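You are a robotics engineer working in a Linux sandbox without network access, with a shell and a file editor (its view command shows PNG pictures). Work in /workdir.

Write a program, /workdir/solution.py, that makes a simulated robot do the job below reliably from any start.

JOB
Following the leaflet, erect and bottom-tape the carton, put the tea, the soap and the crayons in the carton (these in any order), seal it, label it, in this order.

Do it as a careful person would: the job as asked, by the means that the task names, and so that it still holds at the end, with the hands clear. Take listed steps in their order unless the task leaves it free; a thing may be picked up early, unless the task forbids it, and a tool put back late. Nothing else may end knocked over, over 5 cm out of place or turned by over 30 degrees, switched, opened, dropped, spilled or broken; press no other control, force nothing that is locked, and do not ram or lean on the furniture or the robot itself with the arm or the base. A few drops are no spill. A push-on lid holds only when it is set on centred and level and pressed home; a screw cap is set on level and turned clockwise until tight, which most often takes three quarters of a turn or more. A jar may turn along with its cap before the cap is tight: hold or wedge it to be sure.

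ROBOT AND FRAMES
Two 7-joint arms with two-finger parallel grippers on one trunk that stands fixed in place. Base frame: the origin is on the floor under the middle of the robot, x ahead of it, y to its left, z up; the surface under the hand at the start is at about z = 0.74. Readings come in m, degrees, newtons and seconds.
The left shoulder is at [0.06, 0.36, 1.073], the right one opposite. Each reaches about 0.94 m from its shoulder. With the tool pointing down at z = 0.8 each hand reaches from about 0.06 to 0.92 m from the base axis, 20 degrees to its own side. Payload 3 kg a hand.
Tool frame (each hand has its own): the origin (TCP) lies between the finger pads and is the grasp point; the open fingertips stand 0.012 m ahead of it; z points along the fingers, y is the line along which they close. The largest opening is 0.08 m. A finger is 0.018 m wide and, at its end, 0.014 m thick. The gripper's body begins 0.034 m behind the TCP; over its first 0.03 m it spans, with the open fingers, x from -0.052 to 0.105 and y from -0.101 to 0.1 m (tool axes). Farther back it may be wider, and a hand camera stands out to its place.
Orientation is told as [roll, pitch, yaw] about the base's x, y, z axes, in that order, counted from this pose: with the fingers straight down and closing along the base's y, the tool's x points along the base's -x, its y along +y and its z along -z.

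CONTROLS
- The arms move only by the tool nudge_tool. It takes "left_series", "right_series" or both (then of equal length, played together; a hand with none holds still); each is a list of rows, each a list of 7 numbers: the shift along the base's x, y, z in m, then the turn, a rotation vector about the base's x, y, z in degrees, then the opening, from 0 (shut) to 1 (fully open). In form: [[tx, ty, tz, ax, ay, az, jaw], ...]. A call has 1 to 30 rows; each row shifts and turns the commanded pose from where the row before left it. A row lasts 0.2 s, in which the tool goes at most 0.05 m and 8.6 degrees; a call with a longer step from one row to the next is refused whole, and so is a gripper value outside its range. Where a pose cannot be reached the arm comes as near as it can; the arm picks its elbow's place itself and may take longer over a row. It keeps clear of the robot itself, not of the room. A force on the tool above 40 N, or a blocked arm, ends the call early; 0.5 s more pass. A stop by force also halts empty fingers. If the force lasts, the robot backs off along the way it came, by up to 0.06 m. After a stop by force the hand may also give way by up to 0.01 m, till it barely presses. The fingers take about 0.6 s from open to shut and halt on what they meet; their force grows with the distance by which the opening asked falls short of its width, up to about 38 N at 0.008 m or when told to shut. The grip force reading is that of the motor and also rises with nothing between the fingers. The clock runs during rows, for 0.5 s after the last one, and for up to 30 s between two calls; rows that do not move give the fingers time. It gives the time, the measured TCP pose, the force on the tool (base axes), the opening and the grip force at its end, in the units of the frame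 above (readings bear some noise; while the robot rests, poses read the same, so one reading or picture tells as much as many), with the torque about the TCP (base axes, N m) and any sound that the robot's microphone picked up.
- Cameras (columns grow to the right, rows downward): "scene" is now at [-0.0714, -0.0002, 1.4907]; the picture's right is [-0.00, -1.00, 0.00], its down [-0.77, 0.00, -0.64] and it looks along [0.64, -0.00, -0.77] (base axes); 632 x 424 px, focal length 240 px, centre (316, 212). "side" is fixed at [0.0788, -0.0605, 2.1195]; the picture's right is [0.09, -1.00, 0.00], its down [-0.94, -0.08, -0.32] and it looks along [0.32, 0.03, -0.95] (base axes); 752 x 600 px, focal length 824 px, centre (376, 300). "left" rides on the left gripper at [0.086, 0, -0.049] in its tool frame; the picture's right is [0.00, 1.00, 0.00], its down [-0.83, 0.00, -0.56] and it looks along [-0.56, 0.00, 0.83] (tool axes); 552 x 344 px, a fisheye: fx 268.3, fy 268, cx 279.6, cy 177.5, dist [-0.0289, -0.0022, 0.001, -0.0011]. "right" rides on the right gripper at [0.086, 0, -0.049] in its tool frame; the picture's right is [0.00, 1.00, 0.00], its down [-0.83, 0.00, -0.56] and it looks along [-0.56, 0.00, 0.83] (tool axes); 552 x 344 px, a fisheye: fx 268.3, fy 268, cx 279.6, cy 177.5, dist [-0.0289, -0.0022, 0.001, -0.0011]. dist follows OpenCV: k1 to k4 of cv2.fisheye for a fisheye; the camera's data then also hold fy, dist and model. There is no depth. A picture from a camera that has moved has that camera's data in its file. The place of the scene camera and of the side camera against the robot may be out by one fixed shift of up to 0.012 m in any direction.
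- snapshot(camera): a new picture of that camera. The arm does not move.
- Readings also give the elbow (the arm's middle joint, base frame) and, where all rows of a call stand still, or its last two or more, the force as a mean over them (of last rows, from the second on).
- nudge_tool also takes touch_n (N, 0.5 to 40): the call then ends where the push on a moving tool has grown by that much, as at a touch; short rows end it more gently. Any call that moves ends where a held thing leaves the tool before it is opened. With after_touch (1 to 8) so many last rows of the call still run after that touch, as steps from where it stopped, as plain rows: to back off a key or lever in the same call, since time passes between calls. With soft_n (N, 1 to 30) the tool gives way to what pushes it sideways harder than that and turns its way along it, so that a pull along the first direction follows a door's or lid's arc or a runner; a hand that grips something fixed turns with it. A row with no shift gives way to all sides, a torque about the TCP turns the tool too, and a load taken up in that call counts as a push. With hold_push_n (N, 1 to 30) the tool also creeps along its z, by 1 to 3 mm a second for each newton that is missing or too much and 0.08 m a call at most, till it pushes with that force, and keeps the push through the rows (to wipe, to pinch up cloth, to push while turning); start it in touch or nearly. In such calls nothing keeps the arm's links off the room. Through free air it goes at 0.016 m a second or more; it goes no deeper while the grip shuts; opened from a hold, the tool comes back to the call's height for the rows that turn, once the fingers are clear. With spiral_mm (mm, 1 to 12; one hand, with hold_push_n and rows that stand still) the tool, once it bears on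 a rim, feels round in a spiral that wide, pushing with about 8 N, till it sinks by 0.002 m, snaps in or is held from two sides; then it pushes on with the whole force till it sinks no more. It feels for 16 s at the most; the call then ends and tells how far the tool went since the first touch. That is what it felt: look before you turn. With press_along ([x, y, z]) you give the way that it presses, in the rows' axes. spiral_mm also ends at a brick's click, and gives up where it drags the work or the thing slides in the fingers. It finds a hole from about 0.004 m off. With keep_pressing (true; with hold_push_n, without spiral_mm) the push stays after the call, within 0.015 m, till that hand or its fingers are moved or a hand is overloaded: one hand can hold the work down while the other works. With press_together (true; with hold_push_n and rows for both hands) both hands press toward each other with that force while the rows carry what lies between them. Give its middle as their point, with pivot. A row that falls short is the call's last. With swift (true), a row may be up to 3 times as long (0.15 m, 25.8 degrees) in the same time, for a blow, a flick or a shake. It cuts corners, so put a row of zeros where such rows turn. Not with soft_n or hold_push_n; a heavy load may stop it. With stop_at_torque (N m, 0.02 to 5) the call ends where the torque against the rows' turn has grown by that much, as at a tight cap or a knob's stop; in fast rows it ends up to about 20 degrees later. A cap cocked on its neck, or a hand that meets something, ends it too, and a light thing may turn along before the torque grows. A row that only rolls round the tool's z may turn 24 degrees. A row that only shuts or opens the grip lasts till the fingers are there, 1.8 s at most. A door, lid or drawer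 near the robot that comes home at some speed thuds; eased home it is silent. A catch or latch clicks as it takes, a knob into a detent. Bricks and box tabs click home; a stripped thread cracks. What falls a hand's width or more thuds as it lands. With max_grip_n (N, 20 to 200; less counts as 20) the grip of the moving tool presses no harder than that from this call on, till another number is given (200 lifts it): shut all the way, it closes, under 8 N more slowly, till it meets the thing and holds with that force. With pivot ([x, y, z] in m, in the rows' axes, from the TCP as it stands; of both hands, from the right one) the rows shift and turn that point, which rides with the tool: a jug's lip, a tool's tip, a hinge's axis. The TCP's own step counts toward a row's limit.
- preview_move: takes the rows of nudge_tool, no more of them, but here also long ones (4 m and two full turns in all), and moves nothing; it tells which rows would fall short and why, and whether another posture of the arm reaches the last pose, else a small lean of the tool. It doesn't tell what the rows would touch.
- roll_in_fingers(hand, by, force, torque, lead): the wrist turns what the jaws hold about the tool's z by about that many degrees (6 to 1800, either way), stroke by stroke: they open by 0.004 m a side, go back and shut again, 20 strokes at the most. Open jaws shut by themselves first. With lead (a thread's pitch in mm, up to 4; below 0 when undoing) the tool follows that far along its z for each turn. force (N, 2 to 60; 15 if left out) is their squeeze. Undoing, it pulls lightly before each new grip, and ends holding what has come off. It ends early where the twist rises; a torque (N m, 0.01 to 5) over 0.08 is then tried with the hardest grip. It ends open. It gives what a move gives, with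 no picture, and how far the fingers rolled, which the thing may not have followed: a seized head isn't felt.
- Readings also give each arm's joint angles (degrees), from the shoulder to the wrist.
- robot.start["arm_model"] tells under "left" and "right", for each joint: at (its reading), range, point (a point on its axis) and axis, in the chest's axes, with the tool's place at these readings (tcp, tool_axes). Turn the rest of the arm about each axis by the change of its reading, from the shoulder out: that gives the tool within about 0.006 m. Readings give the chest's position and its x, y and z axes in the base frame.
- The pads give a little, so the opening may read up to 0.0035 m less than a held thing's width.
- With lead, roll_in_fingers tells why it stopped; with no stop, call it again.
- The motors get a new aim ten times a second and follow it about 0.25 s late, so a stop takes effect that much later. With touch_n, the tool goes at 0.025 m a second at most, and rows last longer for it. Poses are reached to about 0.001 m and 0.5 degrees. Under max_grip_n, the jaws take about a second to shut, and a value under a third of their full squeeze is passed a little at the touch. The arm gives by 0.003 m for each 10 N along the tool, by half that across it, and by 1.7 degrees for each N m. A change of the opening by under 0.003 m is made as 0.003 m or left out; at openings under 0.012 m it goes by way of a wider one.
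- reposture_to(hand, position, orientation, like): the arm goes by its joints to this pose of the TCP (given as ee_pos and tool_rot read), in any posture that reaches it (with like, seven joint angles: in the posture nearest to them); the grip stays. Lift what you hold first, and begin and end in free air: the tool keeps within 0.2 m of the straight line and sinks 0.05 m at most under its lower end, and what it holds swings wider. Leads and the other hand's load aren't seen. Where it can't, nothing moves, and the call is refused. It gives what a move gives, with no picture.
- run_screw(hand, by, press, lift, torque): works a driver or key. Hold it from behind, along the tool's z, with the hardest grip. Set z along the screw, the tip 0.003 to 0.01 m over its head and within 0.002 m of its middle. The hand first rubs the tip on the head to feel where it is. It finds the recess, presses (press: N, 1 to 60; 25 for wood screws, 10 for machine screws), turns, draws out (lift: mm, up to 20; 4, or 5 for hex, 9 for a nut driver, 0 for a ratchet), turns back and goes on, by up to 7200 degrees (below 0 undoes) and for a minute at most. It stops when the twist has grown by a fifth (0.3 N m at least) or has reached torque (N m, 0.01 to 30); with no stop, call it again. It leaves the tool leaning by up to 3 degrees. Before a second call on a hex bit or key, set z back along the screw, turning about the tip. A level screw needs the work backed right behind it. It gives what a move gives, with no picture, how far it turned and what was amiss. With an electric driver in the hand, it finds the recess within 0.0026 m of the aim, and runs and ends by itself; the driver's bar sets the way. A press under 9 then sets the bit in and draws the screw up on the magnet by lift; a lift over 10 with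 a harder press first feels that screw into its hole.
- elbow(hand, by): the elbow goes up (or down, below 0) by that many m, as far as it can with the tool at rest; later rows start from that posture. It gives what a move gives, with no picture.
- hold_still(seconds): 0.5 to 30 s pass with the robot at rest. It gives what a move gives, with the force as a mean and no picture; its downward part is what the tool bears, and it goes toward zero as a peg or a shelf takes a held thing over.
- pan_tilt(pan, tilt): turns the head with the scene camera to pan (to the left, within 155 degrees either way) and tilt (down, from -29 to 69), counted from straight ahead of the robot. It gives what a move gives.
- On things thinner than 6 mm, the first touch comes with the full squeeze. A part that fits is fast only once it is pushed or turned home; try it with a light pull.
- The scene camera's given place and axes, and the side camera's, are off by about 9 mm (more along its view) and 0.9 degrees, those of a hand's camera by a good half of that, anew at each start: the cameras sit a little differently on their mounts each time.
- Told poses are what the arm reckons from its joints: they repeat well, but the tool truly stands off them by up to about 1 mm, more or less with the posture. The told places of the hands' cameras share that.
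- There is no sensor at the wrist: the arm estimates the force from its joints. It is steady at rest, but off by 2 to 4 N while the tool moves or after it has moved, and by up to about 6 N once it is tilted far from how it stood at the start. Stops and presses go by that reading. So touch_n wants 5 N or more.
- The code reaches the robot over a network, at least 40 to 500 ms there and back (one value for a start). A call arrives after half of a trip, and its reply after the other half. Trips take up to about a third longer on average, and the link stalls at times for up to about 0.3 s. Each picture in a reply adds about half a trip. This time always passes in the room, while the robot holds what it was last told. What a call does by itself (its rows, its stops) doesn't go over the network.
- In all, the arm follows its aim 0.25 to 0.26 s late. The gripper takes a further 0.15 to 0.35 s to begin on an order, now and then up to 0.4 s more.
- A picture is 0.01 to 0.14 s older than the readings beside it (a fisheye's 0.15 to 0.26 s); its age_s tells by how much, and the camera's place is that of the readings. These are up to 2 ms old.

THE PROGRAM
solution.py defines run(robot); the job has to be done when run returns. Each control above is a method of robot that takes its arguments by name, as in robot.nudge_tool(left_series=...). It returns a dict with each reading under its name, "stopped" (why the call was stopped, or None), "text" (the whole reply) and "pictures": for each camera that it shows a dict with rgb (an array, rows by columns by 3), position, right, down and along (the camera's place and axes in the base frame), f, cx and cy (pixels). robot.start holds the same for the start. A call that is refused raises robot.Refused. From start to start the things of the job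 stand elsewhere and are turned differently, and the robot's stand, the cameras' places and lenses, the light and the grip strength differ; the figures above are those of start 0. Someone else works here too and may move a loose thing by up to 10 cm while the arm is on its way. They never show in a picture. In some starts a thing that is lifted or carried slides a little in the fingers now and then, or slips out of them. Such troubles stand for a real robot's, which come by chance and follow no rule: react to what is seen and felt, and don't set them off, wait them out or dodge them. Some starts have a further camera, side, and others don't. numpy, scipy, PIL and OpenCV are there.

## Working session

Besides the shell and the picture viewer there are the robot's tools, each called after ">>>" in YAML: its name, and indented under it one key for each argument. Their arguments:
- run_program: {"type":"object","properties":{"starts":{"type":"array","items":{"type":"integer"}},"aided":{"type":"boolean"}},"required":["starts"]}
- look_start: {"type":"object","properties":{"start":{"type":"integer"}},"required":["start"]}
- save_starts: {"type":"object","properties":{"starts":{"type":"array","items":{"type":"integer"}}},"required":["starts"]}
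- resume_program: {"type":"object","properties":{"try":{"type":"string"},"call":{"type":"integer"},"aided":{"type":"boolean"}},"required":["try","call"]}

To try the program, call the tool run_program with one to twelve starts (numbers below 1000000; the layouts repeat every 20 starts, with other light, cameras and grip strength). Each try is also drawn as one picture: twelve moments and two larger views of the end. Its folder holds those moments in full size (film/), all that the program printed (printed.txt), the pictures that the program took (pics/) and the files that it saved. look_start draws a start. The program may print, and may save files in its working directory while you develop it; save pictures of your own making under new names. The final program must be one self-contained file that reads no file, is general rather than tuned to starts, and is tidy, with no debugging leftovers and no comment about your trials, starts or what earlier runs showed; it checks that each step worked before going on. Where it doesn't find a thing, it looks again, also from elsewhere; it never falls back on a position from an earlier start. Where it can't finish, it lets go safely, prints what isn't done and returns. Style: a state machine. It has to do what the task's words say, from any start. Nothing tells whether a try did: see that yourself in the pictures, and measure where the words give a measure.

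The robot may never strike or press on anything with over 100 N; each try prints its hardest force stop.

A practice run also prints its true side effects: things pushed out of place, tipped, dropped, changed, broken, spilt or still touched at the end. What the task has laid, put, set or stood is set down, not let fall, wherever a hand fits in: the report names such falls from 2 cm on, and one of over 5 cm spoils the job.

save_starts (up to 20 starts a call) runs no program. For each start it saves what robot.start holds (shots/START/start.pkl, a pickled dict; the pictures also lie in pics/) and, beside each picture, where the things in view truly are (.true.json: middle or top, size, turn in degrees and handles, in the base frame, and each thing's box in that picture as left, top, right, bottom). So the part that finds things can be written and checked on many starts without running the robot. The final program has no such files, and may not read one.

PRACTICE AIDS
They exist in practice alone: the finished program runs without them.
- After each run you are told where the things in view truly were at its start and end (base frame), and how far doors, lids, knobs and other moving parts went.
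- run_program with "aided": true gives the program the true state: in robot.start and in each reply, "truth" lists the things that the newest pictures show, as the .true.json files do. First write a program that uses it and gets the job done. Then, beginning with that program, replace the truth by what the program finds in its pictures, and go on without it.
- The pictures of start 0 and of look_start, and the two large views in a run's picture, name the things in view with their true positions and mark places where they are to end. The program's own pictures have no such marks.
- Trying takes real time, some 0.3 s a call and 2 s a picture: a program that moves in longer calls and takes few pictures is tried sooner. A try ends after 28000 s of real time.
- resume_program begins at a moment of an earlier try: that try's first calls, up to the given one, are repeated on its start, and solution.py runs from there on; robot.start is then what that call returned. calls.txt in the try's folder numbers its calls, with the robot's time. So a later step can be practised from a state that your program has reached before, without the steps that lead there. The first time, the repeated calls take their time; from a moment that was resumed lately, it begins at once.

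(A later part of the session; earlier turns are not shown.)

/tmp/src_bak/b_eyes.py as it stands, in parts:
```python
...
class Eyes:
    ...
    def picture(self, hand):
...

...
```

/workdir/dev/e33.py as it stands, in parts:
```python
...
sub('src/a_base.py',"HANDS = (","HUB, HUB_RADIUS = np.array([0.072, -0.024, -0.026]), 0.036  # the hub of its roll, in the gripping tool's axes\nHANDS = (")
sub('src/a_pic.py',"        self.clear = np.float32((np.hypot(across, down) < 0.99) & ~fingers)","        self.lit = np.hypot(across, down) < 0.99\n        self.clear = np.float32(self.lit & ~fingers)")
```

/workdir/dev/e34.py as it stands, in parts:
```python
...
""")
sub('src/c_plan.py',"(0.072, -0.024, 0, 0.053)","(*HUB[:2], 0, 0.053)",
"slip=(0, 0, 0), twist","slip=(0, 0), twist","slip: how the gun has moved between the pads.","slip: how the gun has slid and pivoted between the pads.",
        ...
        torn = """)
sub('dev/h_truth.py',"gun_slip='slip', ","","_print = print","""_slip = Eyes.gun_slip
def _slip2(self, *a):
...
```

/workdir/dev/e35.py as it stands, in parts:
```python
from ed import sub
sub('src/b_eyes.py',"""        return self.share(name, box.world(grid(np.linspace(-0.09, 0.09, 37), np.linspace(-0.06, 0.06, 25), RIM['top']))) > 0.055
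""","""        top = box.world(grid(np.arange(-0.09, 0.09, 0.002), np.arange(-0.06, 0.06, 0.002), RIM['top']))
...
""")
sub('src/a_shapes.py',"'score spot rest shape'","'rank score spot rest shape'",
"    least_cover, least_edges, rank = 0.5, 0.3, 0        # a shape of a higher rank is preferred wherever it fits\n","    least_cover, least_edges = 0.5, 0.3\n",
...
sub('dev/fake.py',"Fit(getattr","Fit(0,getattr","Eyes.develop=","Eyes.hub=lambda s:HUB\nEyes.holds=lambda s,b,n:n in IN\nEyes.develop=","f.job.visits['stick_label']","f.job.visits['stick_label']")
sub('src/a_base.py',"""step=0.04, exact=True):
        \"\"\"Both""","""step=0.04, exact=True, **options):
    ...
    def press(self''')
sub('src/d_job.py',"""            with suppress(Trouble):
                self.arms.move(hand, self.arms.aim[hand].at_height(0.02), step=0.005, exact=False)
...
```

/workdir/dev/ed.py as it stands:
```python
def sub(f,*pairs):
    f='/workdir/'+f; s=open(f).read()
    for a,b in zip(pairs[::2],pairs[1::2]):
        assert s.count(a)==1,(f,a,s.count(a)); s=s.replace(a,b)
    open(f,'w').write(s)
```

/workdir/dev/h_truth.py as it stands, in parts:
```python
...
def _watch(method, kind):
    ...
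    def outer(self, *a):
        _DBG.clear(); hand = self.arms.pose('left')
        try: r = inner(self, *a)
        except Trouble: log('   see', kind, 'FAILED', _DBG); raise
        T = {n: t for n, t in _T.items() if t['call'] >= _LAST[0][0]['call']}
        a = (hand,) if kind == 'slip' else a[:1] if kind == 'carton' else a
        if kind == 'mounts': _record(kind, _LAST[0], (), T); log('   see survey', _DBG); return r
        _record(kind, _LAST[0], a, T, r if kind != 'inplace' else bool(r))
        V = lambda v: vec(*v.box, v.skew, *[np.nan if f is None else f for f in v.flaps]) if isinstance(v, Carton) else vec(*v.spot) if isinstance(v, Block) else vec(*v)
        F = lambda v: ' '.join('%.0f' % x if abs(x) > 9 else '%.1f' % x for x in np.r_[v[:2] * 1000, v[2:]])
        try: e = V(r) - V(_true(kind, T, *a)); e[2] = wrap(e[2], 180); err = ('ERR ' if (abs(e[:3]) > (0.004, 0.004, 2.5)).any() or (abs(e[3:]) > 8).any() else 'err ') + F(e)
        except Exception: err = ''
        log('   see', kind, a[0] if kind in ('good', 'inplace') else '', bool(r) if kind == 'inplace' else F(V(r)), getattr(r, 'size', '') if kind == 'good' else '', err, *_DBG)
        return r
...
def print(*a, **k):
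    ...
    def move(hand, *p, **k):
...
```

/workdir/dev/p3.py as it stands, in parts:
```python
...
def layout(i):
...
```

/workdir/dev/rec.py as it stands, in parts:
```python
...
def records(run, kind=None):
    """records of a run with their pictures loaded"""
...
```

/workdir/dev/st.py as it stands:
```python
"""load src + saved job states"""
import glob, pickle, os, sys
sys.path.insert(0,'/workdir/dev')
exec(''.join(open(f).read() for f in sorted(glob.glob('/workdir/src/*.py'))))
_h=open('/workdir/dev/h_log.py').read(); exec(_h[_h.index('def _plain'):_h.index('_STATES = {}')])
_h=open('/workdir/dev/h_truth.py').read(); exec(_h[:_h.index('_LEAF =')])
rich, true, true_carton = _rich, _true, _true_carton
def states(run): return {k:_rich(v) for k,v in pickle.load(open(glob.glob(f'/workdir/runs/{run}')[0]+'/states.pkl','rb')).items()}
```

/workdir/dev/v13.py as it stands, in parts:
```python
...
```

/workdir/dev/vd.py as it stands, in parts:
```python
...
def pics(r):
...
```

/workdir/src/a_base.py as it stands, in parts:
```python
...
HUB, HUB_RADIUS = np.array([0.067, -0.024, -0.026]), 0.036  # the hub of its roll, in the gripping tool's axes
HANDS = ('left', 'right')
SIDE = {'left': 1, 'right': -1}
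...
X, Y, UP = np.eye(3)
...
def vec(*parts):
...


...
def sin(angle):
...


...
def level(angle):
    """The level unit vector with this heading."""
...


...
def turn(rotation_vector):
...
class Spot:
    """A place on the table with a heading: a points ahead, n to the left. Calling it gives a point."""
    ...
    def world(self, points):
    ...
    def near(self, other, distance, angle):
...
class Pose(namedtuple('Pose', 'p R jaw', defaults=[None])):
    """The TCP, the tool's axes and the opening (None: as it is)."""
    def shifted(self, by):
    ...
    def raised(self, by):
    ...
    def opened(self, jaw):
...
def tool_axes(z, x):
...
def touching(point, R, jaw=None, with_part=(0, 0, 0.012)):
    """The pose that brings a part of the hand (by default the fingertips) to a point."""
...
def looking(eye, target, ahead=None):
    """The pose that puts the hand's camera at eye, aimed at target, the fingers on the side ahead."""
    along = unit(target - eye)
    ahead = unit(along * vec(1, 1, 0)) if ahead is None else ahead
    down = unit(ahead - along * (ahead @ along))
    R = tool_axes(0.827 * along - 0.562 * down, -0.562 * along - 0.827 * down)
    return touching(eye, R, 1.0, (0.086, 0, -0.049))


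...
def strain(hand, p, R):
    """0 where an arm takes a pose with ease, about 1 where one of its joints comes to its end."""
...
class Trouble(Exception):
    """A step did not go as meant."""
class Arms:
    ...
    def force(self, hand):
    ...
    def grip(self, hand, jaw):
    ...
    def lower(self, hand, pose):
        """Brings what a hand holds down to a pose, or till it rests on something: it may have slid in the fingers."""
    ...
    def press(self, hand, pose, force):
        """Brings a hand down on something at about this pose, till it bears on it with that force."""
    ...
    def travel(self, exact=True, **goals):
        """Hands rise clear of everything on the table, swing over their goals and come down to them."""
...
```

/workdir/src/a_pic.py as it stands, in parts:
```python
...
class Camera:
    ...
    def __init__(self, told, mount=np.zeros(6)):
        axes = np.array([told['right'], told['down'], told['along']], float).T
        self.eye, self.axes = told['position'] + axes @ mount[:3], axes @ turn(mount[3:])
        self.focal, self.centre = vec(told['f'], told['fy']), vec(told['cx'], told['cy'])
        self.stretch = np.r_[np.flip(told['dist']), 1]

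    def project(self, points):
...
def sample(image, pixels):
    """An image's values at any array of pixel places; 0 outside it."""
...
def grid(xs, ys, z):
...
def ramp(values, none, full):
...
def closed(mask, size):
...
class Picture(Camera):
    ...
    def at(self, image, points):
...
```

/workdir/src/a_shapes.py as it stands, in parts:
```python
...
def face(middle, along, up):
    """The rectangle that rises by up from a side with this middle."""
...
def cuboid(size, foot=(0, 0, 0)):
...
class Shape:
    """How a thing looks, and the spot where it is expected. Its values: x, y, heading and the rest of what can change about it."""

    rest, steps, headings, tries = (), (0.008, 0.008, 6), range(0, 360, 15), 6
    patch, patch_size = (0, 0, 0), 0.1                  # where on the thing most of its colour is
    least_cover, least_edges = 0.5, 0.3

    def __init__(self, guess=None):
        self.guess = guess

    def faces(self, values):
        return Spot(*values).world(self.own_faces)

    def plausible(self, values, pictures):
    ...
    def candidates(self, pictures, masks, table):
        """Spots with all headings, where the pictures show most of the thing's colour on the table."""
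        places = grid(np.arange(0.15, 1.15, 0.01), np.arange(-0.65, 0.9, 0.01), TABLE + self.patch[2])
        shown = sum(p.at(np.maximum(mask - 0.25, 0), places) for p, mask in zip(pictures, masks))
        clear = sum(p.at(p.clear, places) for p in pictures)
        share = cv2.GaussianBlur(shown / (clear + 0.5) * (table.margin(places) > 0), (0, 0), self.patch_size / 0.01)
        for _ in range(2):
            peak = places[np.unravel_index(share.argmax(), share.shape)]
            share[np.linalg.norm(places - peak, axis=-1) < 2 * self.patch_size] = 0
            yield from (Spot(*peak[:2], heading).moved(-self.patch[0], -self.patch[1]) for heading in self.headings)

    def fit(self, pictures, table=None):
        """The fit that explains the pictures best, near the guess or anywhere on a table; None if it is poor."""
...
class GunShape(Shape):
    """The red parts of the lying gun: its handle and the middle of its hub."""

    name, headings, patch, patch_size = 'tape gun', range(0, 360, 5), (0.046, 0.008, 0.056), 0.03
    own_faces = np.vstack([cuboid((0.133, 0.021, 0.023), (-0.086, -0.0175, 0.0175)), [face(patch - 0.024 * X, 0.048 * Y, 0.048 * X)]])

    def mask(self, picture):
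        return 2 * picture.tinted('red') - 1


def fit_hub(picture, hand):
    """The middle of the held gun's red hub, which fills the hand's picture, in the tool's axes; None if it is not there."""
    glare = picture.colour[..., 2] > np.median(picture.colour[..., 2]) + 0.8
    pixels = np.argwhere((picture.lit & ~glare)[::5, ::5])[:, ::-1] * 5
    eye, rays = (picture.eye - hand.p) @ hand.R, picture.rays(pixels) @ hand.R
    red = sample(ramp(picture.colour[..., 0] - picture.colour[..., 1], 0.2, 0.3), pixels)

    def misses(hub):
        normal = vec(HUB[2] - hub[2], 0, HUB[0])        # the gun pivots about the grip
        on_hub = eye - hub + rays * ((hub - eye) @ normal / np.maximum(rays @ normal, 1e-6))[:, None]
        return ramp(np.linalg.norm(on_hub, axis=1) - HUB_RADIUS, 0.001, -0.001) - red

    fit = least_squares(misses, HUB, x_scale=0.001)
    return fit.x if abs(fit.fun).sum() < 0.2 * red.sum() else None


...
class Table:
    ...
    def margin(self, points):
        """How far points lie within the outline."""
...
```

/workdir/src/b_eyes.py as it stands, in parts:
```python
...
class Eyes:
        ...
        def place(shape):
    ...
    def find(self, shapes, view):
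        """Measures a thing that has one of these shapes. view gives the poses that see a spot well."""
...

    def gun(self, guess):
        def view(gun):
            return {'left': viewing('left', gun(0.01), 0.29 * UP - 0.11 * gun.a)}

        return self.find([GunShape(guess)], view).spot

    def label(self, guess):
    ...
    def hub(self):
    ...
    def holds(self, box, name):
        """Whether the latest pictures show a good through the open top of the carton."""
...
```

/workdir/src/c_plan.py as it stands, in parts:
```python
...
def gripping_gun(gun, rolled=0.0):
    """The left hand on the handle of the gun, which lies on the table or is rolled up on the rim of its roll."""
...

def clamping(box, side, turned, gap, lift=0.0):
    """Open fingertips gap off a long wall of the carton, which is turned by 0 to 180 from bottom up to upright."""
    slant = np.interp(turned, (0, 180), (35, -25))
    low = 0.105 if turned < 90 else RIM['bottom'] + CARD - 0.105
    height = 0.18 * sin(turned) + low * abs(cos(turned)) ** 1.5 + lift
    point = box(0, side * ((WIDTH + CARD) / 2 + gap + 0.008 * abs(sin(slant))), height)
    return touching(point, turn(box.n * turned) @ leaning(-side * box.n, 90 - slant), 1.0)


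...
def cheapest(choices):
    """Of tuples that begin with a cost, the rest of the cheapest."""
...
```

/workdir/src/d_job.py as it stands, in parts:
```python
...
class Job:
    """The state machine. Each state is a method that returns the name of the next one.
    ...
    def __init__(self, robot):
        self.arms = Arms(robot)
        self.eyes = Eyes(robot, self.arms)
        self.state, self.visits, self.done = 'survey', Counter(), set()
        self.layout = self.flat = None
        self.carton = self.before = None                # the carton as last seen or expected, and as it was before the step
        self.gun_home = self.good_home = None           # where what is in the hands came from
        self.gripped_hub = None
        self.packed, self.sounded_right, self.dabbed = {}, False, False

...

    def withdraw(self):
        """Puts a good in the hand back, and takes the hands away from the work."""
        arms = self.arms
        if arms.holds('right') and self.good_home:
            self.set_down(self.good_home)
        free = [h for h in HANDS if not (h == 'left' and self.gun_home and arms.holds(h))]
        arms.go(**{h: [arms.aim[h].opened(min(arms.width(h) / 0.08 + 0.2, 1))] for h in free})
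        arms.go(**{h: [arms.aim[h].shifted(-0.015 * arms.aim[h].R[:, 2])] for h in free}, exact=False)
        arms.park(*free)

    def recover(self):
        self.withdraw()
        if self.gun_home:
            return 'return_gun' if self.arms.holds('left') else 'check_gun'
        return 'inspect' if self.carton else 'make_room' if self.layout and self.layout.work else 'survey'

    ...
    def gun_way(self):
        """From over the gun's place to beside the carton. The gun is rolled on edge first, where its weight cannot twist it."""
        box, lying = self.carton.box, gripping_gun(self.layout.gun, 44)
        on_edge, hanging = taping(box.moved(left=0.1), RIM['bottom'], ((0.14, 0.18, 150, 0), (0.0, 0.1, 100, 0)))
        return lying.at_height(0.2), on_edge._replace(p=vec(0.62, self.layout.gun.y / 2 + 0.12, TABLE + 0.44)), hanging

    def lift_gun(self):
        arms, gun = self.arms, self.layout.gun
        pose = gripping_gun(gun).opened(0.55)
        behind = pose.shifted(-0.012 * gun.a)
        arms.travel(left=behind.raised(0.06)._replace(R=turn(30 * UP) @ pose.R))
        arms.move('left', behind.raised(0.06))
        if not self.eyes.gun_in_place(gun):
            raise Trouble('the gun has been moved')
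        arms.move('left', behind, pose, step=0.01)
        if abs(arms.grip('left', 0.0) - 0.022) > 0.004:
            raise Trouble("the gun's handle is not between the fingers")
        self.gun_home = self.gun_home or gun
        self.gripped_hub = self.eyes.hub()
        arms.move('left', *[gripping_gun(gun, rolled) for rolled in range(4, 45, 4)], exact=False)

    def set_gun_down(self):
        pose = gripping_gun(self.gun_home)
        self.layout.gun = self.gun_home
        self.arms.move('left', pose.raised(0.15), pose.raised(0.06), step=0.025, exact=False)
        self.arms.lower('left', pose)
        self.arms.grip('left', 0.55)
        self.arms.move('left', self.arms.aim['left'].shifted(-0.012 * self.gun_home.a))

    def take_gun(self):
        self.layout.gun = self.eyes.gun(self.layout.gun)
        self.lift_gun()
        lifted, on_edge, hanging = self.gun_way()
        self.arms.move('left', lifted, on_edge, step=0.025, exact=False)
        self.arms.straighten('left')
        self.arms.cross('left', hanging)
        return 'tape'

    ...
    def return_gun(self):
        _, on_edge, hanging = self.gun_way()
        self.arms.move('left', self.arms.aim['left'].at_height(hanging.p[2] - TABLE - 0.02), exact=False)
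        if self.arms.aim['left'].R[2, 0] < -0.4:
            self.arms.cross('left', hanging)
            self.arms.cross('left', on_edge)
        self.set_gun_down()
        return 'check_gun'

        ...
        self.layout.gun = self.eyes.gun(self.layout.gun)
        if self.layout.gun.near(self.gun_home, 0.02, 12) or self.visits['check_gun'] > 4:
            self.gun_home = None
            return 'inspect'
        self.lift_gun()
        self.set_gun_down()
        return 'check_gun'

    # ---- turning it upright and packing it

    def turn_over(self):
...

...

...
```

```bash
cd /workdir; bash L 080 529 570 | cut -c1-120 | grep -v 'withdraw\|snapshots+3'; cd dev; cat > v17.py <<'E'
from vd import *
out=[]; g=lambda im:cv2.resize(np.uint8(255*(im/255)**0.7),None,fx=0.7,fy=0.7)
R=records('080*','hub')
for r in R[0],R[1],R[6]:
    p=pics(r)[0]; hand=rich(r['args'])[0]; hub=fit_hub(p,hand); im=p.rgb.copy(); m=p.colour[...,0]-p.colour[...,1]>0.25
    im[cv2.morphologyEx(np.uint8(m),cv2.MORPH_GRADIENT,np.ones((2,2)))>0]=(0,255,0)
    ring=hub+HUB_RADIUS*level(np.arange(0,360,3.))@turn(Y*np.degrees((hub[2]-HUB[2])/HUB[0]))
    for u in p.project(hand.p+ring@hand.R.T): cv2.circle(im,tuple(map(int,u)),2,(0,255,255),-1)
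    out.append(g(im))
R=[r for r in records('080*','look') if 561<r['pics'][0]['call']<598]
out+=[g(r['pics'][0]['rgb']) for r in R[:5]]
cv2.imwrite('/tmp/a.png',np.vstack([np.hstack(out[:4]),np.hstack(out[4:])])[...,::-1])
E
python3 v17.py
```

```text
/workdir/runs/080_start63
529 tape+44 repos t987 L F4,3,0 w23.3 R F-1,0,0 w24.1 
530 tape+44 t988 R F-1,-1,0 w80.0 
== return_gun @530
531 return_gun+2 t989 L F3,2,0 w23.3 
532 return_gun+4 repos t991 L F4,1,0 w22.1 R F0,0,-1 w80.0 
533 return_gun+5 repos t993 L F3,3,3 w0.0 R F-1,1,-1 w80.0 heard: thud stopped (left hand): the held thing left the tool
!! return_gun: stopped (left hand): the held thing left the tool; the commanded pose is now the measured one
== recover @533
== check_gun @537
540 snapshots+4 hold_ t1004 L F-1,3,0 w80.0 R F0,1,0 w80.0 
545 snapshots+4 hold_ t1011 L F-1,0,1 w80.0 R F0,-1,0 w80.0 
   see gun  474 378 -75  err 0.6 2.7 0.1 (0.88, 0.67, 7790, True) (0.8, 0.68, 8768, True)
547 lift_gun+4 t1013 L F0,0,0 w80.0 
548 lift_gun+4 repos t1018 L F0,1,1 w80.0 R F-2,1,0 w80.0 
549 lift_gun+4 t1020 L F-1,1,1 w44.1 
550 lift_gun+5 t1022 L F-2,0,-1 w44.1 
551 snapshots+4 hold_ t1023 L F-2,0,-1 w44.1 R F-1,1,-1 w80.0 
   share gun_in_place red 1.0
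553 lift_gun+8 t1025 L F-2,0,-1 w44.1 
554 lift_gun+9 t1027 L F-2,-1,-1 w21.8 
555 snapshots+4 hold_ t1028 L F-2,-1,-1 w21.8 R F-1,0,-1 w80.0 
557 snapshots+4 hold_ t1029 L F-1,-1,-1 w21.8 R F-1,0,-1 w80.0 
559 lift_gun+13 t1032 L F-1,1,-3 w21.8 
560 set_gun_down+3 t1039 L F-1,1,-4 w21.8 
561 set_gun_down+3 t1042 L F1,1,0 w0.0 heard: thud stopped in row 10 (left hand): the held thing left the tool; the comm
!! check_gun: stopped in row 10 (left hand): the held thing left the tool; the commanded pose is now the measured one
== recover @561
== check_gun @566
569 snapshots+4 hold_ t1055 L F1,0,0 w79.6 R F0,0,1 w80.0 
```

View /tmp/a.png

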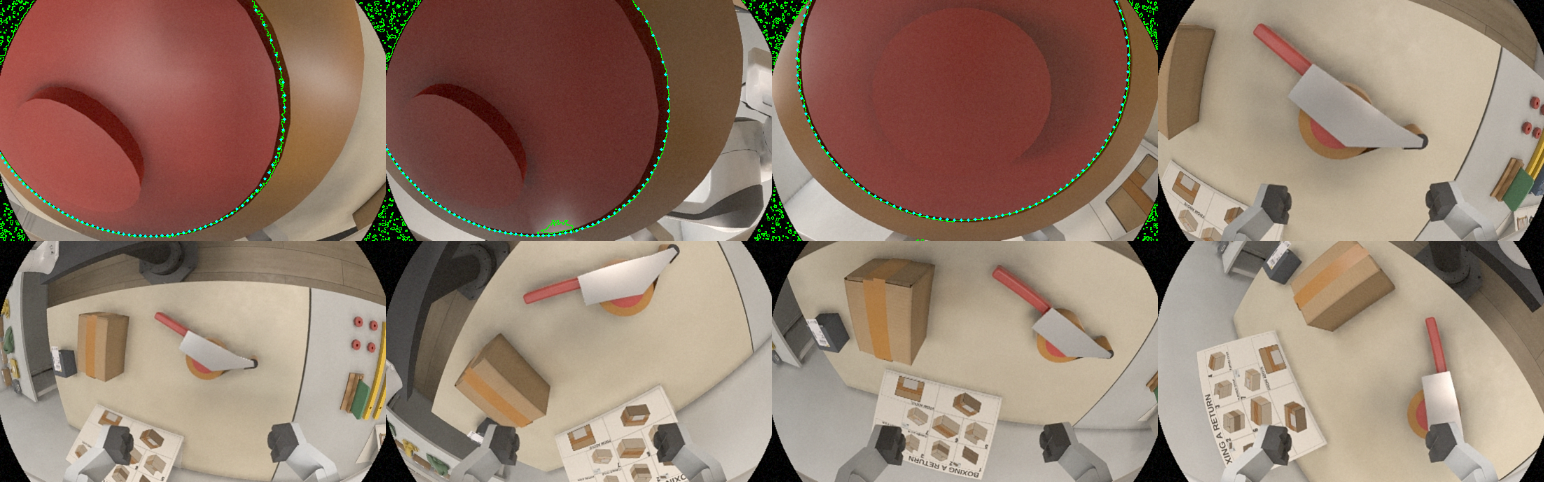

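```bash
cd /workdir/dev; python3 - <<'E'
from ed import sub
sub('src/a_shapes.py',"""    glare = picture.colour[..., 2] > np.median(picture.colour[..., 2]) + 0.8
    pixels = np.argwhere((picture.lit & ~glare)[::5, ::5])[:, ::-1] * 5
""","""    bright = picture.colour[..., 2] - np.median(picture.colour[..., 2])
    pixels = np.argwhere((picture.lit & (bright < 0.8))[::5, ::5])[:, ::-1] * 5
""","""    red = sample(ramp(picture.colour[..., 0] - picture.colour[..., 1], 0.2, 0.3), pixels)
""","""    dark_rim = ramp(closed(bright, 31) - bright, 0.3, 0.5)
    red = sample(np.maximum(ramp(picture.colour[..., 0] - picture.colour[..., 1], 0.2, 0.3), dark_rim), pixels)
""")
E
python3 v13.py 078_start63; python3 v13.py '080*' v; cat > v18.py <<'E'
from vd import *
R=[r for r in records('080*','look') if 561<r['pics'][0]['call']<598]; gun=Spot(0.502,0.455,61); out=[]
for r in R[0],R[4]:
  p=pics(r)[0]; row=[]
  for z in 0.038,0.056:
    G=gun.world(grid(np.arange(-0.18,0.18,0.0005),np.arange(0.08,-0.08,-0.0005),z)).swapaxes(0,1); im=p.at(p.rgb,G).copy(); im[::40,::3]=0; im[::3,::40]=0; row.append(im)
  out.append(np.hstack(row))
cv2.imwrite('/tmp/a.png',np.vstack(out)[...,::-1])
E
python3 v18.py
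```

```text
63 [ 65.  -23.  -26.6] 
63 [ 65.1 -23.1 -26.1] 3 3t 2 1t 3 1 2 3 grip [ 65.4 -23.6 -27. ] slip 0.0 0.0 true 0.0 0.2 roller err 0.0 0.01s
roll [ 64.3 -23.2 -23.9] slip -2.2 2.6 true -0.4 0.8 roller err 6.1 0.01s
roll [ 60.6 -33.5 -19.5] slip -7.7 6.4 true -0.7 4.7 roller err 6.4 0.02s
roll [ 68.8 -23.7 -21.1] slip 1.2 5.1 true 2.9 4.5 roller err 2.5 0.01s
roll [ 68.5 -23.1 -21.1] slip 0.9 5.0 true 2.5 4.3 roller err 3.3 0.01s
roll [ 68.8 -24.9 -21.3] slip 1.2 4.9 true 2.2 4.9 roller err 0.8 0.01s
roll [ 73.4  -3.6 -18.6] slip 4.8 7.1 true 3.5 5.5 roller err 5.5 0.03s
roll [ 72.7  -3.4 -18.3] slip 3.9 7.4 true 4.2 5.3 roller err 6.7 0.02s
roll [ 67.1 -16.2 -19.2] slip -1.2 6.6 true -0.4 5.6 roller err 3.6 0.02s
grip [ 65.9 -23.4 -25.3] slip 0.0 0.0 true 0.0 0.1 roller err 0.0 0.01s
```

View /tmp/a.png

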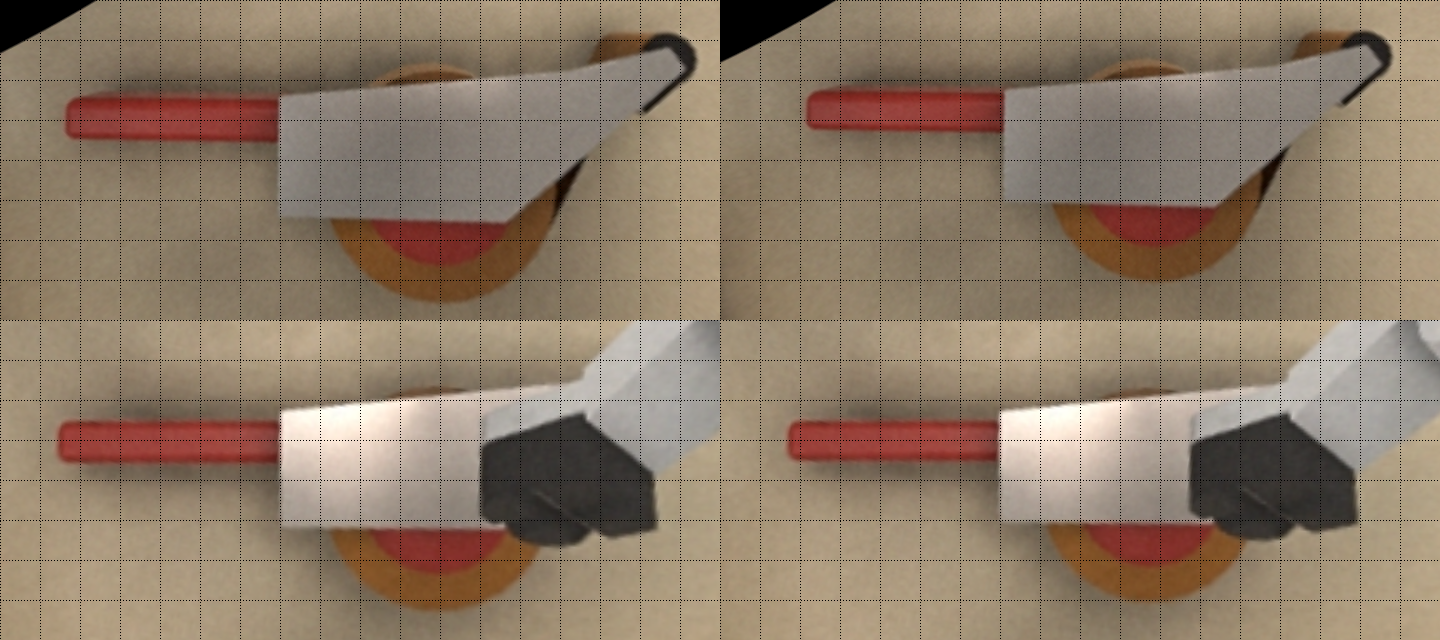

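```bash
cd /workdir/dev; python3 - <<'E'
from ed import sub
sub('src/a_shapes.py',"np.maximum(ramp(picture.colour[..., 0] - picture.colour[..., 1], 0.2, 0.3), dark_rim)","ramp(picture.colour[..., 0] - picture.colour[..., 1], 0.2, 0.3) * (1 - dark_rim)")
E
python3 v13.py 078_start63; python3 v13.py '080*'; cat > v17.py <<'E'
from vd import *
out=[]; g=lambda im:np.uint8(255*(im/255)**0.7)
R=records('080*','hub')
for r in R[0],R[1],R[-1]:
    p=pics(r)[0]; hand=rich(r['args'])[0]; hub=fit_hub(p,hand); im=p.rgb.copy(); print((p.eye-hand.p)@hand.R*1000, (r['T']['red tape gun']['centre']-hand.p)@hand.R*1000)
    ring=hub+HUB_RADIUS*level(np.arange(0,360,3.))@turn(Y*np.degrees((hub[2]-HUB[2])/HUB[0]))
    for u in p.project(hand.p+ring@hand.R.T): cv2.circle(im,tuple(map(int,u)),1,(0,255,255),-1)
    out.append(g(im))
cv2.imwrite('/tmp/a.png',np.hstack(out)[...,::-1])
E
python3 v17.py
```

```text
63 [ 64.1 -23.8 -25. ] 
63 [ 64.6 -24.1 -24.7] 4 4t 4 2t 4 1 3 078_start63 roll NONE

63 [ 64.4 -24.4 -25.2] 5 4t 2 3 3 5t 6t 3t 
63 [ 65.1 -24.5 -24. ] [ 85.74  -1.52 -46.93] [ 28.15 -17.74  -0.03]
[ 84.57  -0.9  -45.61] [ 27.71 -16.38  -0.15]
[ 85.56  -1.17 -46.68] [ 28.08 -17.55   0.42]
```

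View /tmp/a.png

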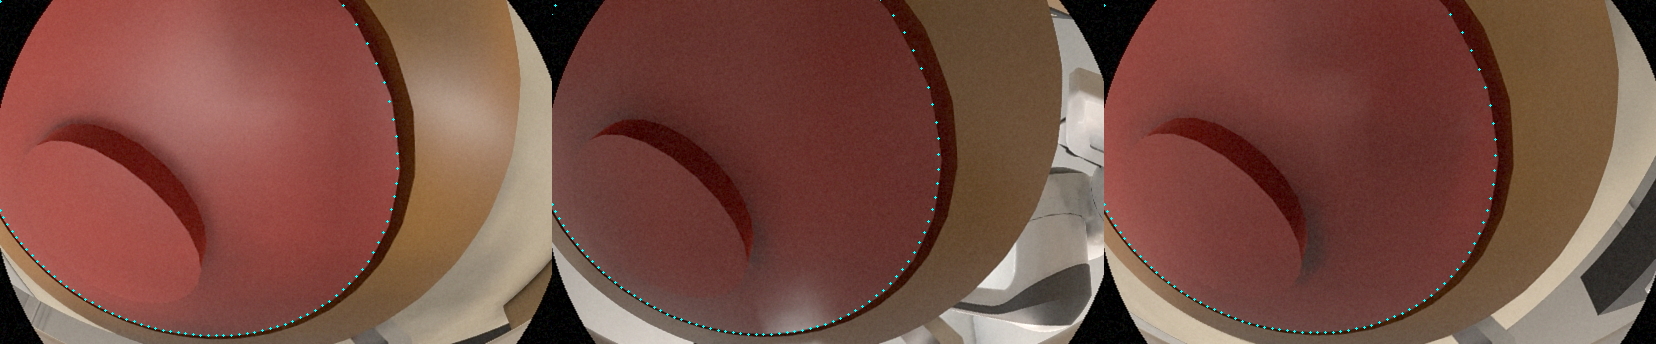

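```bash
cd /workdir/dev; python3 - <<'E'
from ed import sub
sub('src/a_base.py',"touching(eye, R, 1.0, (0.086, 0, -0.049))","touching(eye, R, 1.0, LENS)","HANDS = (","LENS = np.array([0.086, 0.0, -0.049])                       # a hand's camera, in the tool's axes\nHANDS = (")
sub('src/a_pic.py',"""        self.eye, self.axes = told['position'] + axes @ mount[:3], axes""","""        self.shift = axes @ mount[:3]
        self.eye, self.axes = told['position'] + self.shift, axes""")
sub('src/a_shapes.py',"(picture.eye - hand.p) @ hand.R","LENS + picture.shift @ hand.R")
E
python3 v13.py 078_start63; python3 v13.py '080*'; cp ../src/a_shapes.py /tmp/ring.py; python3 - <<'E'
from ed import sub
sub('src/a_shapes.py'," * (1 - dark_rim)","","    dark_rim = ramp(closed(bright, 31) - bright, 0.3, 0.5)\n","")
E
python3 v13.py 078_start63; python3 v13.py '080*'
```

```text
63 [ 64.5 -23.3 -23.3] 
63 [ 65.1 -23.9 -23.1] 1 1t -1 -2t -0 -3 -2 078_start63 roll NONE

63 [ 64.7 -23.9 -23.2] 0 -2t -3 -1 -2 -0t 0t -2t 
63 [ 65.4 -24.4 -22.4] 
63 [ 65.4 -23.1 -24.8] 
63 [ 65.3 -23.  -23.9] -2 -1t -3 -5t -3 -5 -4 -4 
63 [ 65.6 -23.7 -24.7] 1 -1t -3 -2 -3 1t 1t -2t 
63 [ 67.  -23.7 -23.8] 
```

```bash
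cd /workdir/dev; cp /tmp/ring.py ../src/a_shapes.py; cat > e36.py <<'E'
from ed import sub
sub('src/a_shapes.py',"< 0.2 * red.sum()","< 0.5 * red.sum()",
"def fit_hub(",'''class FlippedGunShape(GunShape):
    """The gun lying on its other side, where its frame hides most of the hub."""

    patch = (-0.095, 0.018, 0.038)
    own_faces = np.vstack([cuboid((0.112, 0.021, 0.023), (-0.096, 0.018, 0.015)), [face(vec(0.016, -0.031, 0.052), 0.014 * Y, 0.04 * X)]])


def fit_hub(''')
sub('src/b_eyes.py',"""    def gun(self, guess):
""",'''    def gun(self, guess):
        """The lying gun's spot, and whether it is flipped."""
''',"""        return self.find([GunShape(guess)], view).spot
""","""        fit = self.find([GunShape(guess), FlippedGunShape(guess)], view)
        return fit.spot, isinstance(fit.shape, FlippedGunShape)
""")
sub('src/c_plan.py',"def clamping(",'''def raising_gun(gun, flipped, facing, angle):
    """The left hand on the end of the gun's handle, raised by angle about the gun's nose. facing: 1 if the camera is toward the nose."""
    point = gun(0.156, 0.018 if flipped else -0.016) + turn(angle * gun.n) @ (0.028 * UP - 0.292 * gun.a)
    return Pose(point, tool_axes(-UP, facing * gun.a))


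def clamping(''')
sub('src/d_job.py',"""        self.gun_home = self.good_home = None           # where what is in the hands came from
        self.gripped_hub = None
""","""        self.good_home = None                           # the pose in which the good in the hand was taken up
        self.gun = self.gripped_hub = None              # where the gun last lay while it is in use, and how it is held
        self.gun_flipped = False
""",
"not (h == 'left' and self.gun_home and arms.holds(h))","not (h == 'left' and self.holds_gun())",
"""    def withdraw(self):""","""    def holds_gun(self):
        return self.gripped_hub is not None and self.arms.holds('left')

    def withdraw(self):""",
"""        if self.gun_home:
            return 'return_gun' if self.arms.holds('left') else 'check_gun'
""","""        if self.holds_gun():
            return 'return_gun'
        if self.gun and self.visits['check_gun'] < 6:
            return 'check_gun'
""",
"self.gun_home = self.good_home = None\n","self.gripped_hub = self.good_home = None\n",
"gripping_gun(self.layout.gun, 44)","gripping_gun(self.gun, 44)",
"arms, gun = self.arms, self.layout.gun","arms, gun = self.arms, self.gun",
"        self.gun_home = self.gun_home or gun\n","")
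s=open('/workdir/src/d_job.py').read()
a=s.index('    def set_gun_down'); b=s.index("        self.lift_gun()\n        lifted")
s=s[:a]+'''    def take_gun(self):
        in_use = self.gun
        self.gun, self.gun_flipped = self.eyes.gun(in_use or self.layout.gun)
        if self.gun_flipped:
            return 'replace_gun'
        if not in_use and not self.gun.near(self.layout.gun, 0.03, 18):
            self.layout.gun = self.gun                  # someone has given it a new place
'''+s[b:]
a=s.index("        self.set_gun_down()\n"); b=s.index("    # ---- turning it upright")
s=s[:a]+'''        self.gun = self.layout.gun
        pose = gripping_gun(self.gun)
        self.arms.move('left', pose.raised(0.15), pose.raised(0.06), step=0.025, exact=False)
        self.arms.lower('left', pose)
        self.arms.grip('left', 0.55)
        self.arms.move('left', self.arms.aim['left'].shifted(-0.012 * self.gun.a))
        return 'check_gun'

    def check_gun(self):
        self.gripped_hub = None
        self.gun, self.gun_flipped = self.eyes.gun(self.gun)
        if not self.gun_flipped and self.gun.near(self.layout.gun, 0.025, 15):
            self.gun = None
        return 'replace_gun' if self.gun and self.visits['replace_gun'] < 4 else 'inspect'

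    def replace_gun(self):
        """Stands the fallen gun on its nose by the end of its handle, which swivels between the pads, and lays it down at its place."""
        arms, flipped, angles = self.arms, self.gun_flipped, np.linspace(0, 90, 13)
        facing, = cheapest((strain('left', *raising_gun(self.gun, flipped, facing, 0)[:2]), facing) for facing in (1, -1))
        up = [raising_gun(self.gun, flipped, facing, angle) for angle in angles]
        down = [raising_gun(self.layout.gun, False, -facing if flipped else facing, angle) for angle in angles]
        arms.travel(left=up[0].raised(0.04).opened(0.55))
        arms.move('left', up[0], step=0.01)
        if abs(arms.grip('left', 0.0) - 0.022) > 0.004:
            raise Trouble("the gun's handle is not between the fingers")
        arms.move('left', *up, up[-1].raised(0.02), step=0.015)
        self.gun = self.layout.gun
        arms.move('left', down[-1].raised(0.02), step=0.015)
        arms.press('left', down[-1].raised(0.005), arms.force('left')[2] + 12)
        longer = arms.aim['left'].p[2] - down[-1].p[2]
        arms.move('left', *[pose.raised(longer * sin(angle)) for pose, angle in zip(down, angles)][::-1], step=0.015)
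        arms.grip('left', 0.55)
        return 'check_gun'

'''+s[b:]
open('/workdir/src/d_job.py','w').write(s)
sub('dev/h_truth.py',"        V = lambda v: ","        V = lambda v: vec(*v[0]) if kind == 'gun' and type(v) is tuple else ","if kind == 'good' else '', err","if kind == 'good' else r[1] if kind == 'gun' else '', err")
E
python3 e36.py; grep -n gun_home ../src/*; cat > x22.py <<'E'
_cg = Job.check_gun
def _cg2(self):
    if not self.gun: self.gun = self.layout.gun
    return _cg(self)
Job.check_gun = _cg2
E
cd ..; ./B resume=80_63@566 stop=inspect extra=dev/x22.py; grep -n '' runs/080*/calls.txt | sed -n '1p;564,568p'; grep '^56[56] ' runs/080*/log.txt | cut -c1-50
```

```text
1:1 1.5 s nudge_tool
564:564 1044.9 s nudge_tool
565:565 1049.3 s reposture_to
566:566 1050.8 s nudge_tool
567:567 1052.5 s reposture_to
568:568 1053.7 s nudge_tool
565 withdraw+8 repos t1049 L F-1,2,0 w16.0 q-49,-1
566 withdraw+8 nudge t1051 L F-1,1,0 w79.6 q-49,-2
```

>>> resume_program:
  try: "080_start63"
  call: 566
  aided: true

```text
start 63: the program ran to its end; ended at 1353 s after 229 calls; force stops 0; side effects: none; picture: runs/081_start63/film.png
truly, at the start (base frame, m): tea middle [0.534, -0.035, 0.77], turned 101.0 degrees; carton inside top [0.445, 0.25, 0.813], turned -90.0 degrees; soap middle [0.355, -0.08, 0.757], turned -178.0 degrees; crayons middle [0.459, -0.301, 0.754], turned 99.0 degrees; return waybill middle [0.565, -0.19, 0.815], turned -90.0 degrees; label feeder middle [0.591, -0.19, 0.777], turned -90.0 degrees; carton right wall middle [0.49, 0.08, 0.744], turned to 2.0 degrees (shut 90.0, open 0.0); carton left top flap middle [0.572, 0.28, 0.748], turned to 0.0 degrees (shut 90.0, open 0.0); carton back top flap middle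 [0.576, 0.11, 0.751], turned to 0.0 degrees (shut 90.0, open 0.0); red tape gun middle [0.534, 0.504, 0.769], turned 10.0 degrees; carton back wall middle [0.49, 0.11, 0.751], turned to 178.0 degrees (shut 90.0, open 0.0); carton left wall middle [0.49, 0.28, 0.748], turned to 2.0 degrees (shut 90.0, open 0.0); carton front top flap middle [0.576, 0.25, 0.742], turned to 0.0 degrees (shut 90.0, open 0.0); carton right bottom flap middle [0.408, 0.08, 0.744], turned to -0.0 degrees (shut 90.0, open 0.0); carton back bottom flap middle [0.404, 0.11, 0.751], turned to 0.0 degrees (shut 90.0, open 0.0); carton left bottom flap middle [0.408, 0.28, 0.748], turned to 0.0 degrees (shut 90.0, open 0.0)
truly, at the end (base frame, m): carton middle [0.514, 0.191, 0.792], turned -13.0 degrees; tea middle [0.451, 0.134, 0.777], turned -103.0 degrees; carton inside top [0.497, 0.121, 0.748], turned -13.0 degrees; crayons middle [0.541, 0.113, 0.795], turned 77.0 degrees; return waybill middle [0.565, -0.19, 0.815], turned -90.0 degrees; red tape gun middle [0.307, 0.573, 0.763], turned 15.0 degrees; label feeder middle [0.591, -0.19, 0.777], turned -90.0 degrees
truly, parts that move: carton right wall turns from 90 (shut) to 0 (open) degrees: 2 at the start, 2 to 87.3 on the way, 87.3 at the end; carton left top flap turns from 90 (shut) to 0 (open) degrees: 0 at the start, 0 to 90 on the way, 90 at the end; carton back top flap turns from 90 (shut) to 0 (open) degrees: 0 at the start, 0 to 90.3 on the way, 90.3 at the end; carton back wall turns from 90 (shut) to 0 (open) degrees: 178 at the start, 92.7 to 178 on the way, 92.7 at the end; carton left wall turns from 90 (shut) to 0 (open) degrees: 2 at the start, 2 to 87.3 on the way, 87.3 at the end; carton front top flap turns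 from 90 (shut) to 0 (open) degrees: 0 at the start, 0 to 90.3 on the way, 90.3 at the end; carton right bottom flap turns from 90 (shut) to 0 (open) degrees: -0 at the start, -0 to 89.7 on the way, 89.7 at the end; carton back bottom flap turns from 90 (shut) to 0 (open) degrees: 0 at the start, 0 to 0 on the way, 0 at the end
check_gun: the tape gun cannot be measured
check_gun: the tape gun cannot be measured
check_gun: the tape gun cannot be measured
check_gun: the tape gun cannot be measured
stopped at inspect
```

```bash
cd /workdir; bash L 081 | cut -c1-150 | grep -v 'withdraw\|snapshots' | head -40
```

```text
/workdir/runs/081_start63
== check_gun @566
   see gun FAILED [(0.36, 0.16, 138, False), (0.46, 0.24, 327, False), (-0.99, 0.08, -293, False), (-1.0, 0.39, 2, False), (0.2, 0.51, 820, False), (-
!! check_gun: the tape gun cannot be measured
== recover @609
== check_gun @612
   see gun FAILED [(0.45, 0.13, 117, False), (0.45, 0.26, 386, False), (-1.0, 0.35, -96, False), (-0.41, 0.3, -175, False), (0.2, 0.51, 796, False), (
!! check_gun: the tape gun cannot be measured
== recover @680
== check_gun @685
   see gun FAILED [(0.65, 0.08, 119, False), (0.47, 0.25, 384, False), (0.0, 0.0, 0, False), (-0.4, 0.37, 231, False), (0.19, 0.51, 823, False), (0.0,
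!! check_gun: the tape gun cannot be measured
== recover @735
== check_gun @740
   see gun FAILED [(0.36, 0.15, 131, False), (0.44, 0.26, 390, False), (-0.99, 0.08, -258, False), (-0.46, 0.33, -77, False), (0.21, 0.51, 806, False)
!! check_gun: the tape gun cannot be measured
== recover @790
== inspect @795
!! stopped at inspect
real 277 cpu 70
```

```bash
cd /workdir/dev; grep -m1 'see gun' ../runs/081*/log.txt | cut -c1-900; cat > v19.py <<'E'
"""v19 run from to [n]: whole pictures"""
from vd import *
import sys
g=lambda im:cv2.resize(np.uint8(255*(im/255)**0.7),None,fx=0.7,fy=0.7); out=[]
for r in records(sys.argv[1],'look'):
  for p in r['pics']:
    if int(sys.argv[2])<=p['call']<=int(sys.argv[3]): im=g(p['rgb']); cv2.putText(im,str(p['call'])+p['camera'][0],(3,18),0,0.6,(255,255,0),2); out.append(im)
out=out[:int((sys.argv+[8])[4])]; n=min(4,len(out)); out+=[out[0]*0]*(-len(out)%n)
cv2.imwrite('/tmp/a.png',np.vstack([np.hstack(out[i:i+n]) for i in range(0,len(out),n)])[...,::-1])
E
python3 v19.py '081*' 566 610 12
```

```text
   see gun FAILED [(0.36, 0.16, 138, False), (0.46, 0.24, 327, False), (-0.99, 0.08, -293, False), (-1.0, 0.39, 2, False), (0.2, 0.51, 820, False), (-0.84, 0.16, -168, False), (0.7, 0.38, 313, True), (0.59, 0.28, 324, False), (0.0, 0.0, 0, False), (-0.27, 0.2, -1344, False), (-0.4, 0.23, -823, False), (0.77, 0.32, 225, True), (-0.24, 0.15, -930, False), (-0.0, 0.31, 525, False), (0.0, 0.26, 3, False), (0.73, 0.33, 234, True)]
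```

View /tmp/a.png

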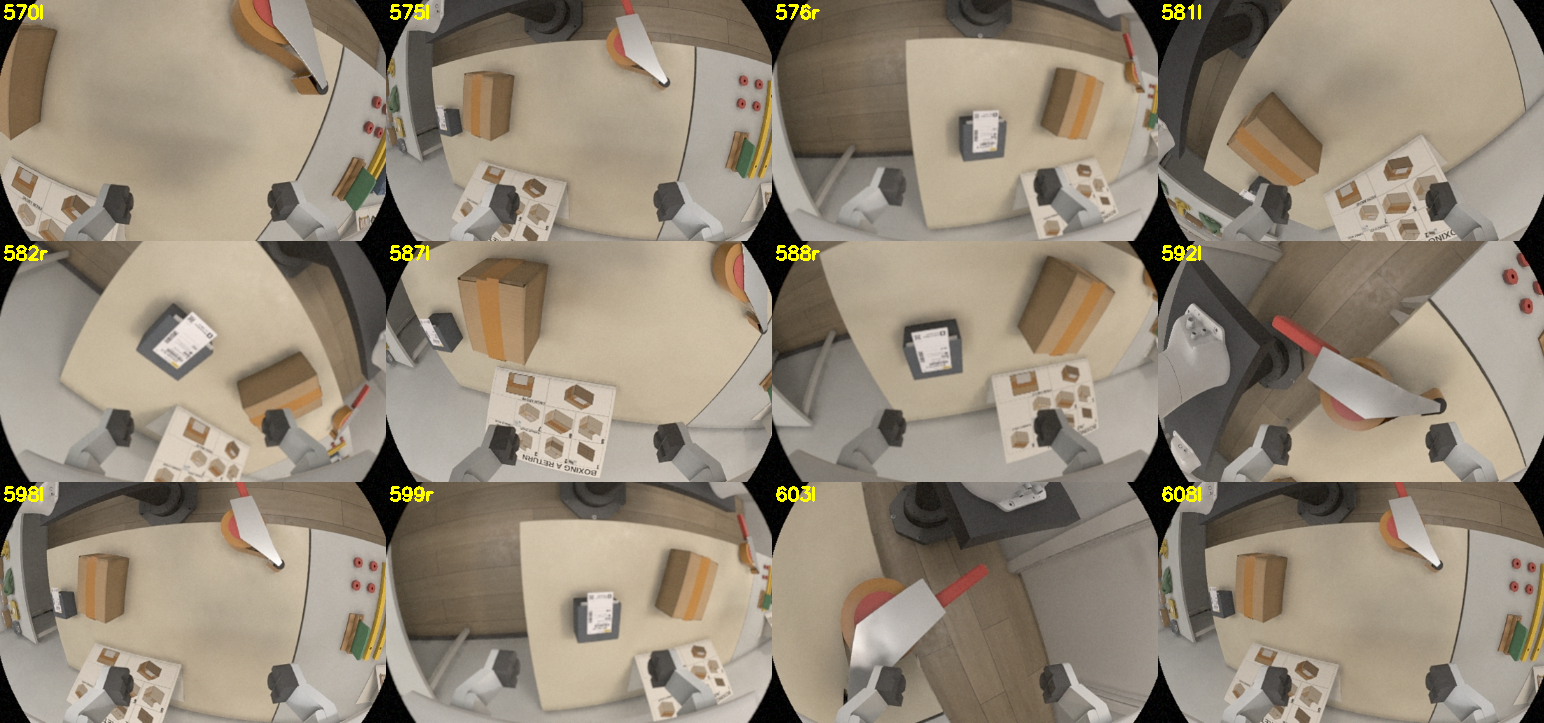

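```bash
cd /workdir; for d in runs/0[4-8]*; do [ -f $d/log.txt ] || continue; n=$(grep -c 'lift_gun+1[23] ' $d/log.txt); g=$(grep -c 'take_good+6 ' $d/log.txt); s=$(grep '^[0-9].*held thing left' $d/log.txt | awk '{printf "%s:%s ",$1,$2}'); [ $n -gt 0 -o -n "$s" ] && echo -n "${d#runs/0} g$n/$g $s| "; done | sed 's/_start/_/g'; echo; grep -h 'lift_gun+9 ' runs/070*/log.txt | head -1 | cut -c1-80; ls runs/080*; python3 - <<'E'
import json,glob
for d in sorted(glob.glob('/workdir/runs/07[03]*')):
    import os; print(os.listdir(d)); break
E
```

```text
51_3 g0/0 265:take_gun+11 | 68_40 g9/1 | 68_41 g9/2 | 70_40 g9/1 | 70_41 g9/2 | 70_42 g5/2 501:take_gun+4 | 70_44 g6/3 77:set_down+1 500:take_gun+4 536:take_gun+4 | 70_46 g9/1 | 70_51 g9/2 650:lift_gun+12 | 71_40 g2/2 | 73_60 g3/5 296:pack+13 | 73_61 g3/5 | 73_62 g3/5 | 73_63 g3/5 | 73_65 g3/4 | 73_66 g2/0 | 73_68 g2/5 | 73_71 g3/5 | 73_72 g3/7 | 73_75 g4/4 | 73_77 g3/6 | 73_79 g7/4 | 77_63 g1/0 | 78_63 g2/0 452:lift_gun+12 | 80_63 g2/0 533:return_gun+5 561:set_gun_down+3 | 
195 lift_gun+9 nudge t444 L F0,1,-1 w22.1 q-7,23,2,143,-4,13,-179 
calls.txt
film
film.png
log.txt
pics
printed.txt
rec.pkl
solution.py
states.pkl
['log.txt', 'film', 'calls.txt', 'solution.py', 'rec.pkl', 'printed.txt', 'pics', 'film.png', 'states.pkl']
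```

```bash
cd /workdir/dev; python3 - <<'E'
from ed import sub
sub('src/a_shapes.py',"    patch, patch_size = (0, 0, 0), 0.1                  # where on the thing most of its colour is\n","    patch, patch_size, overhang = (0, 0, 0), 0.1, 0.0   # where on the thing most of its colour is, and how far off the table at most\n",
"(table.margin(places) > 0)","(table.margin(places) > -self.overhang)",
"name, headings, patch, patch_size = 'tape gun', range(0, 360, 5), (0.046, 0.008, 0.056), 0.03","name, headings, patch, patch_size, overhang = 'tape gun', range(0, 360, 5), (0.046, 0.008, 0.056), 0.03, 0.08")
E
cat > x23.py <<'E'
_rg = raising_gun
def _survey(self):
    global raising_gun
    home = self.layout.gun
    for spot, flip in ((Spot(0.5, 0.46, 61), True), (Spot(0.5, 0.5, -45), False), (Spot(0.55, 0.48, 170), True)):
        self.gun, _ = self.eyes.gun(home); self.layout.gun = spot; self.gun_flipped = flip
        if flip: raising_gun = lambda g, f, *a: _rg(g, not f, *a)
        self.replace_gun(); raising_gun = _rg; self.layout.gun = home
        for _ in range(3):
            if self.check_gun() == 'inspect': break
            self.replace_gun()
Job.survey = _survey
E
cd ..; ./B resume=73_63@434 state=survey stop=recover extra=dev/x23.py
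```

```text
(no output)
```

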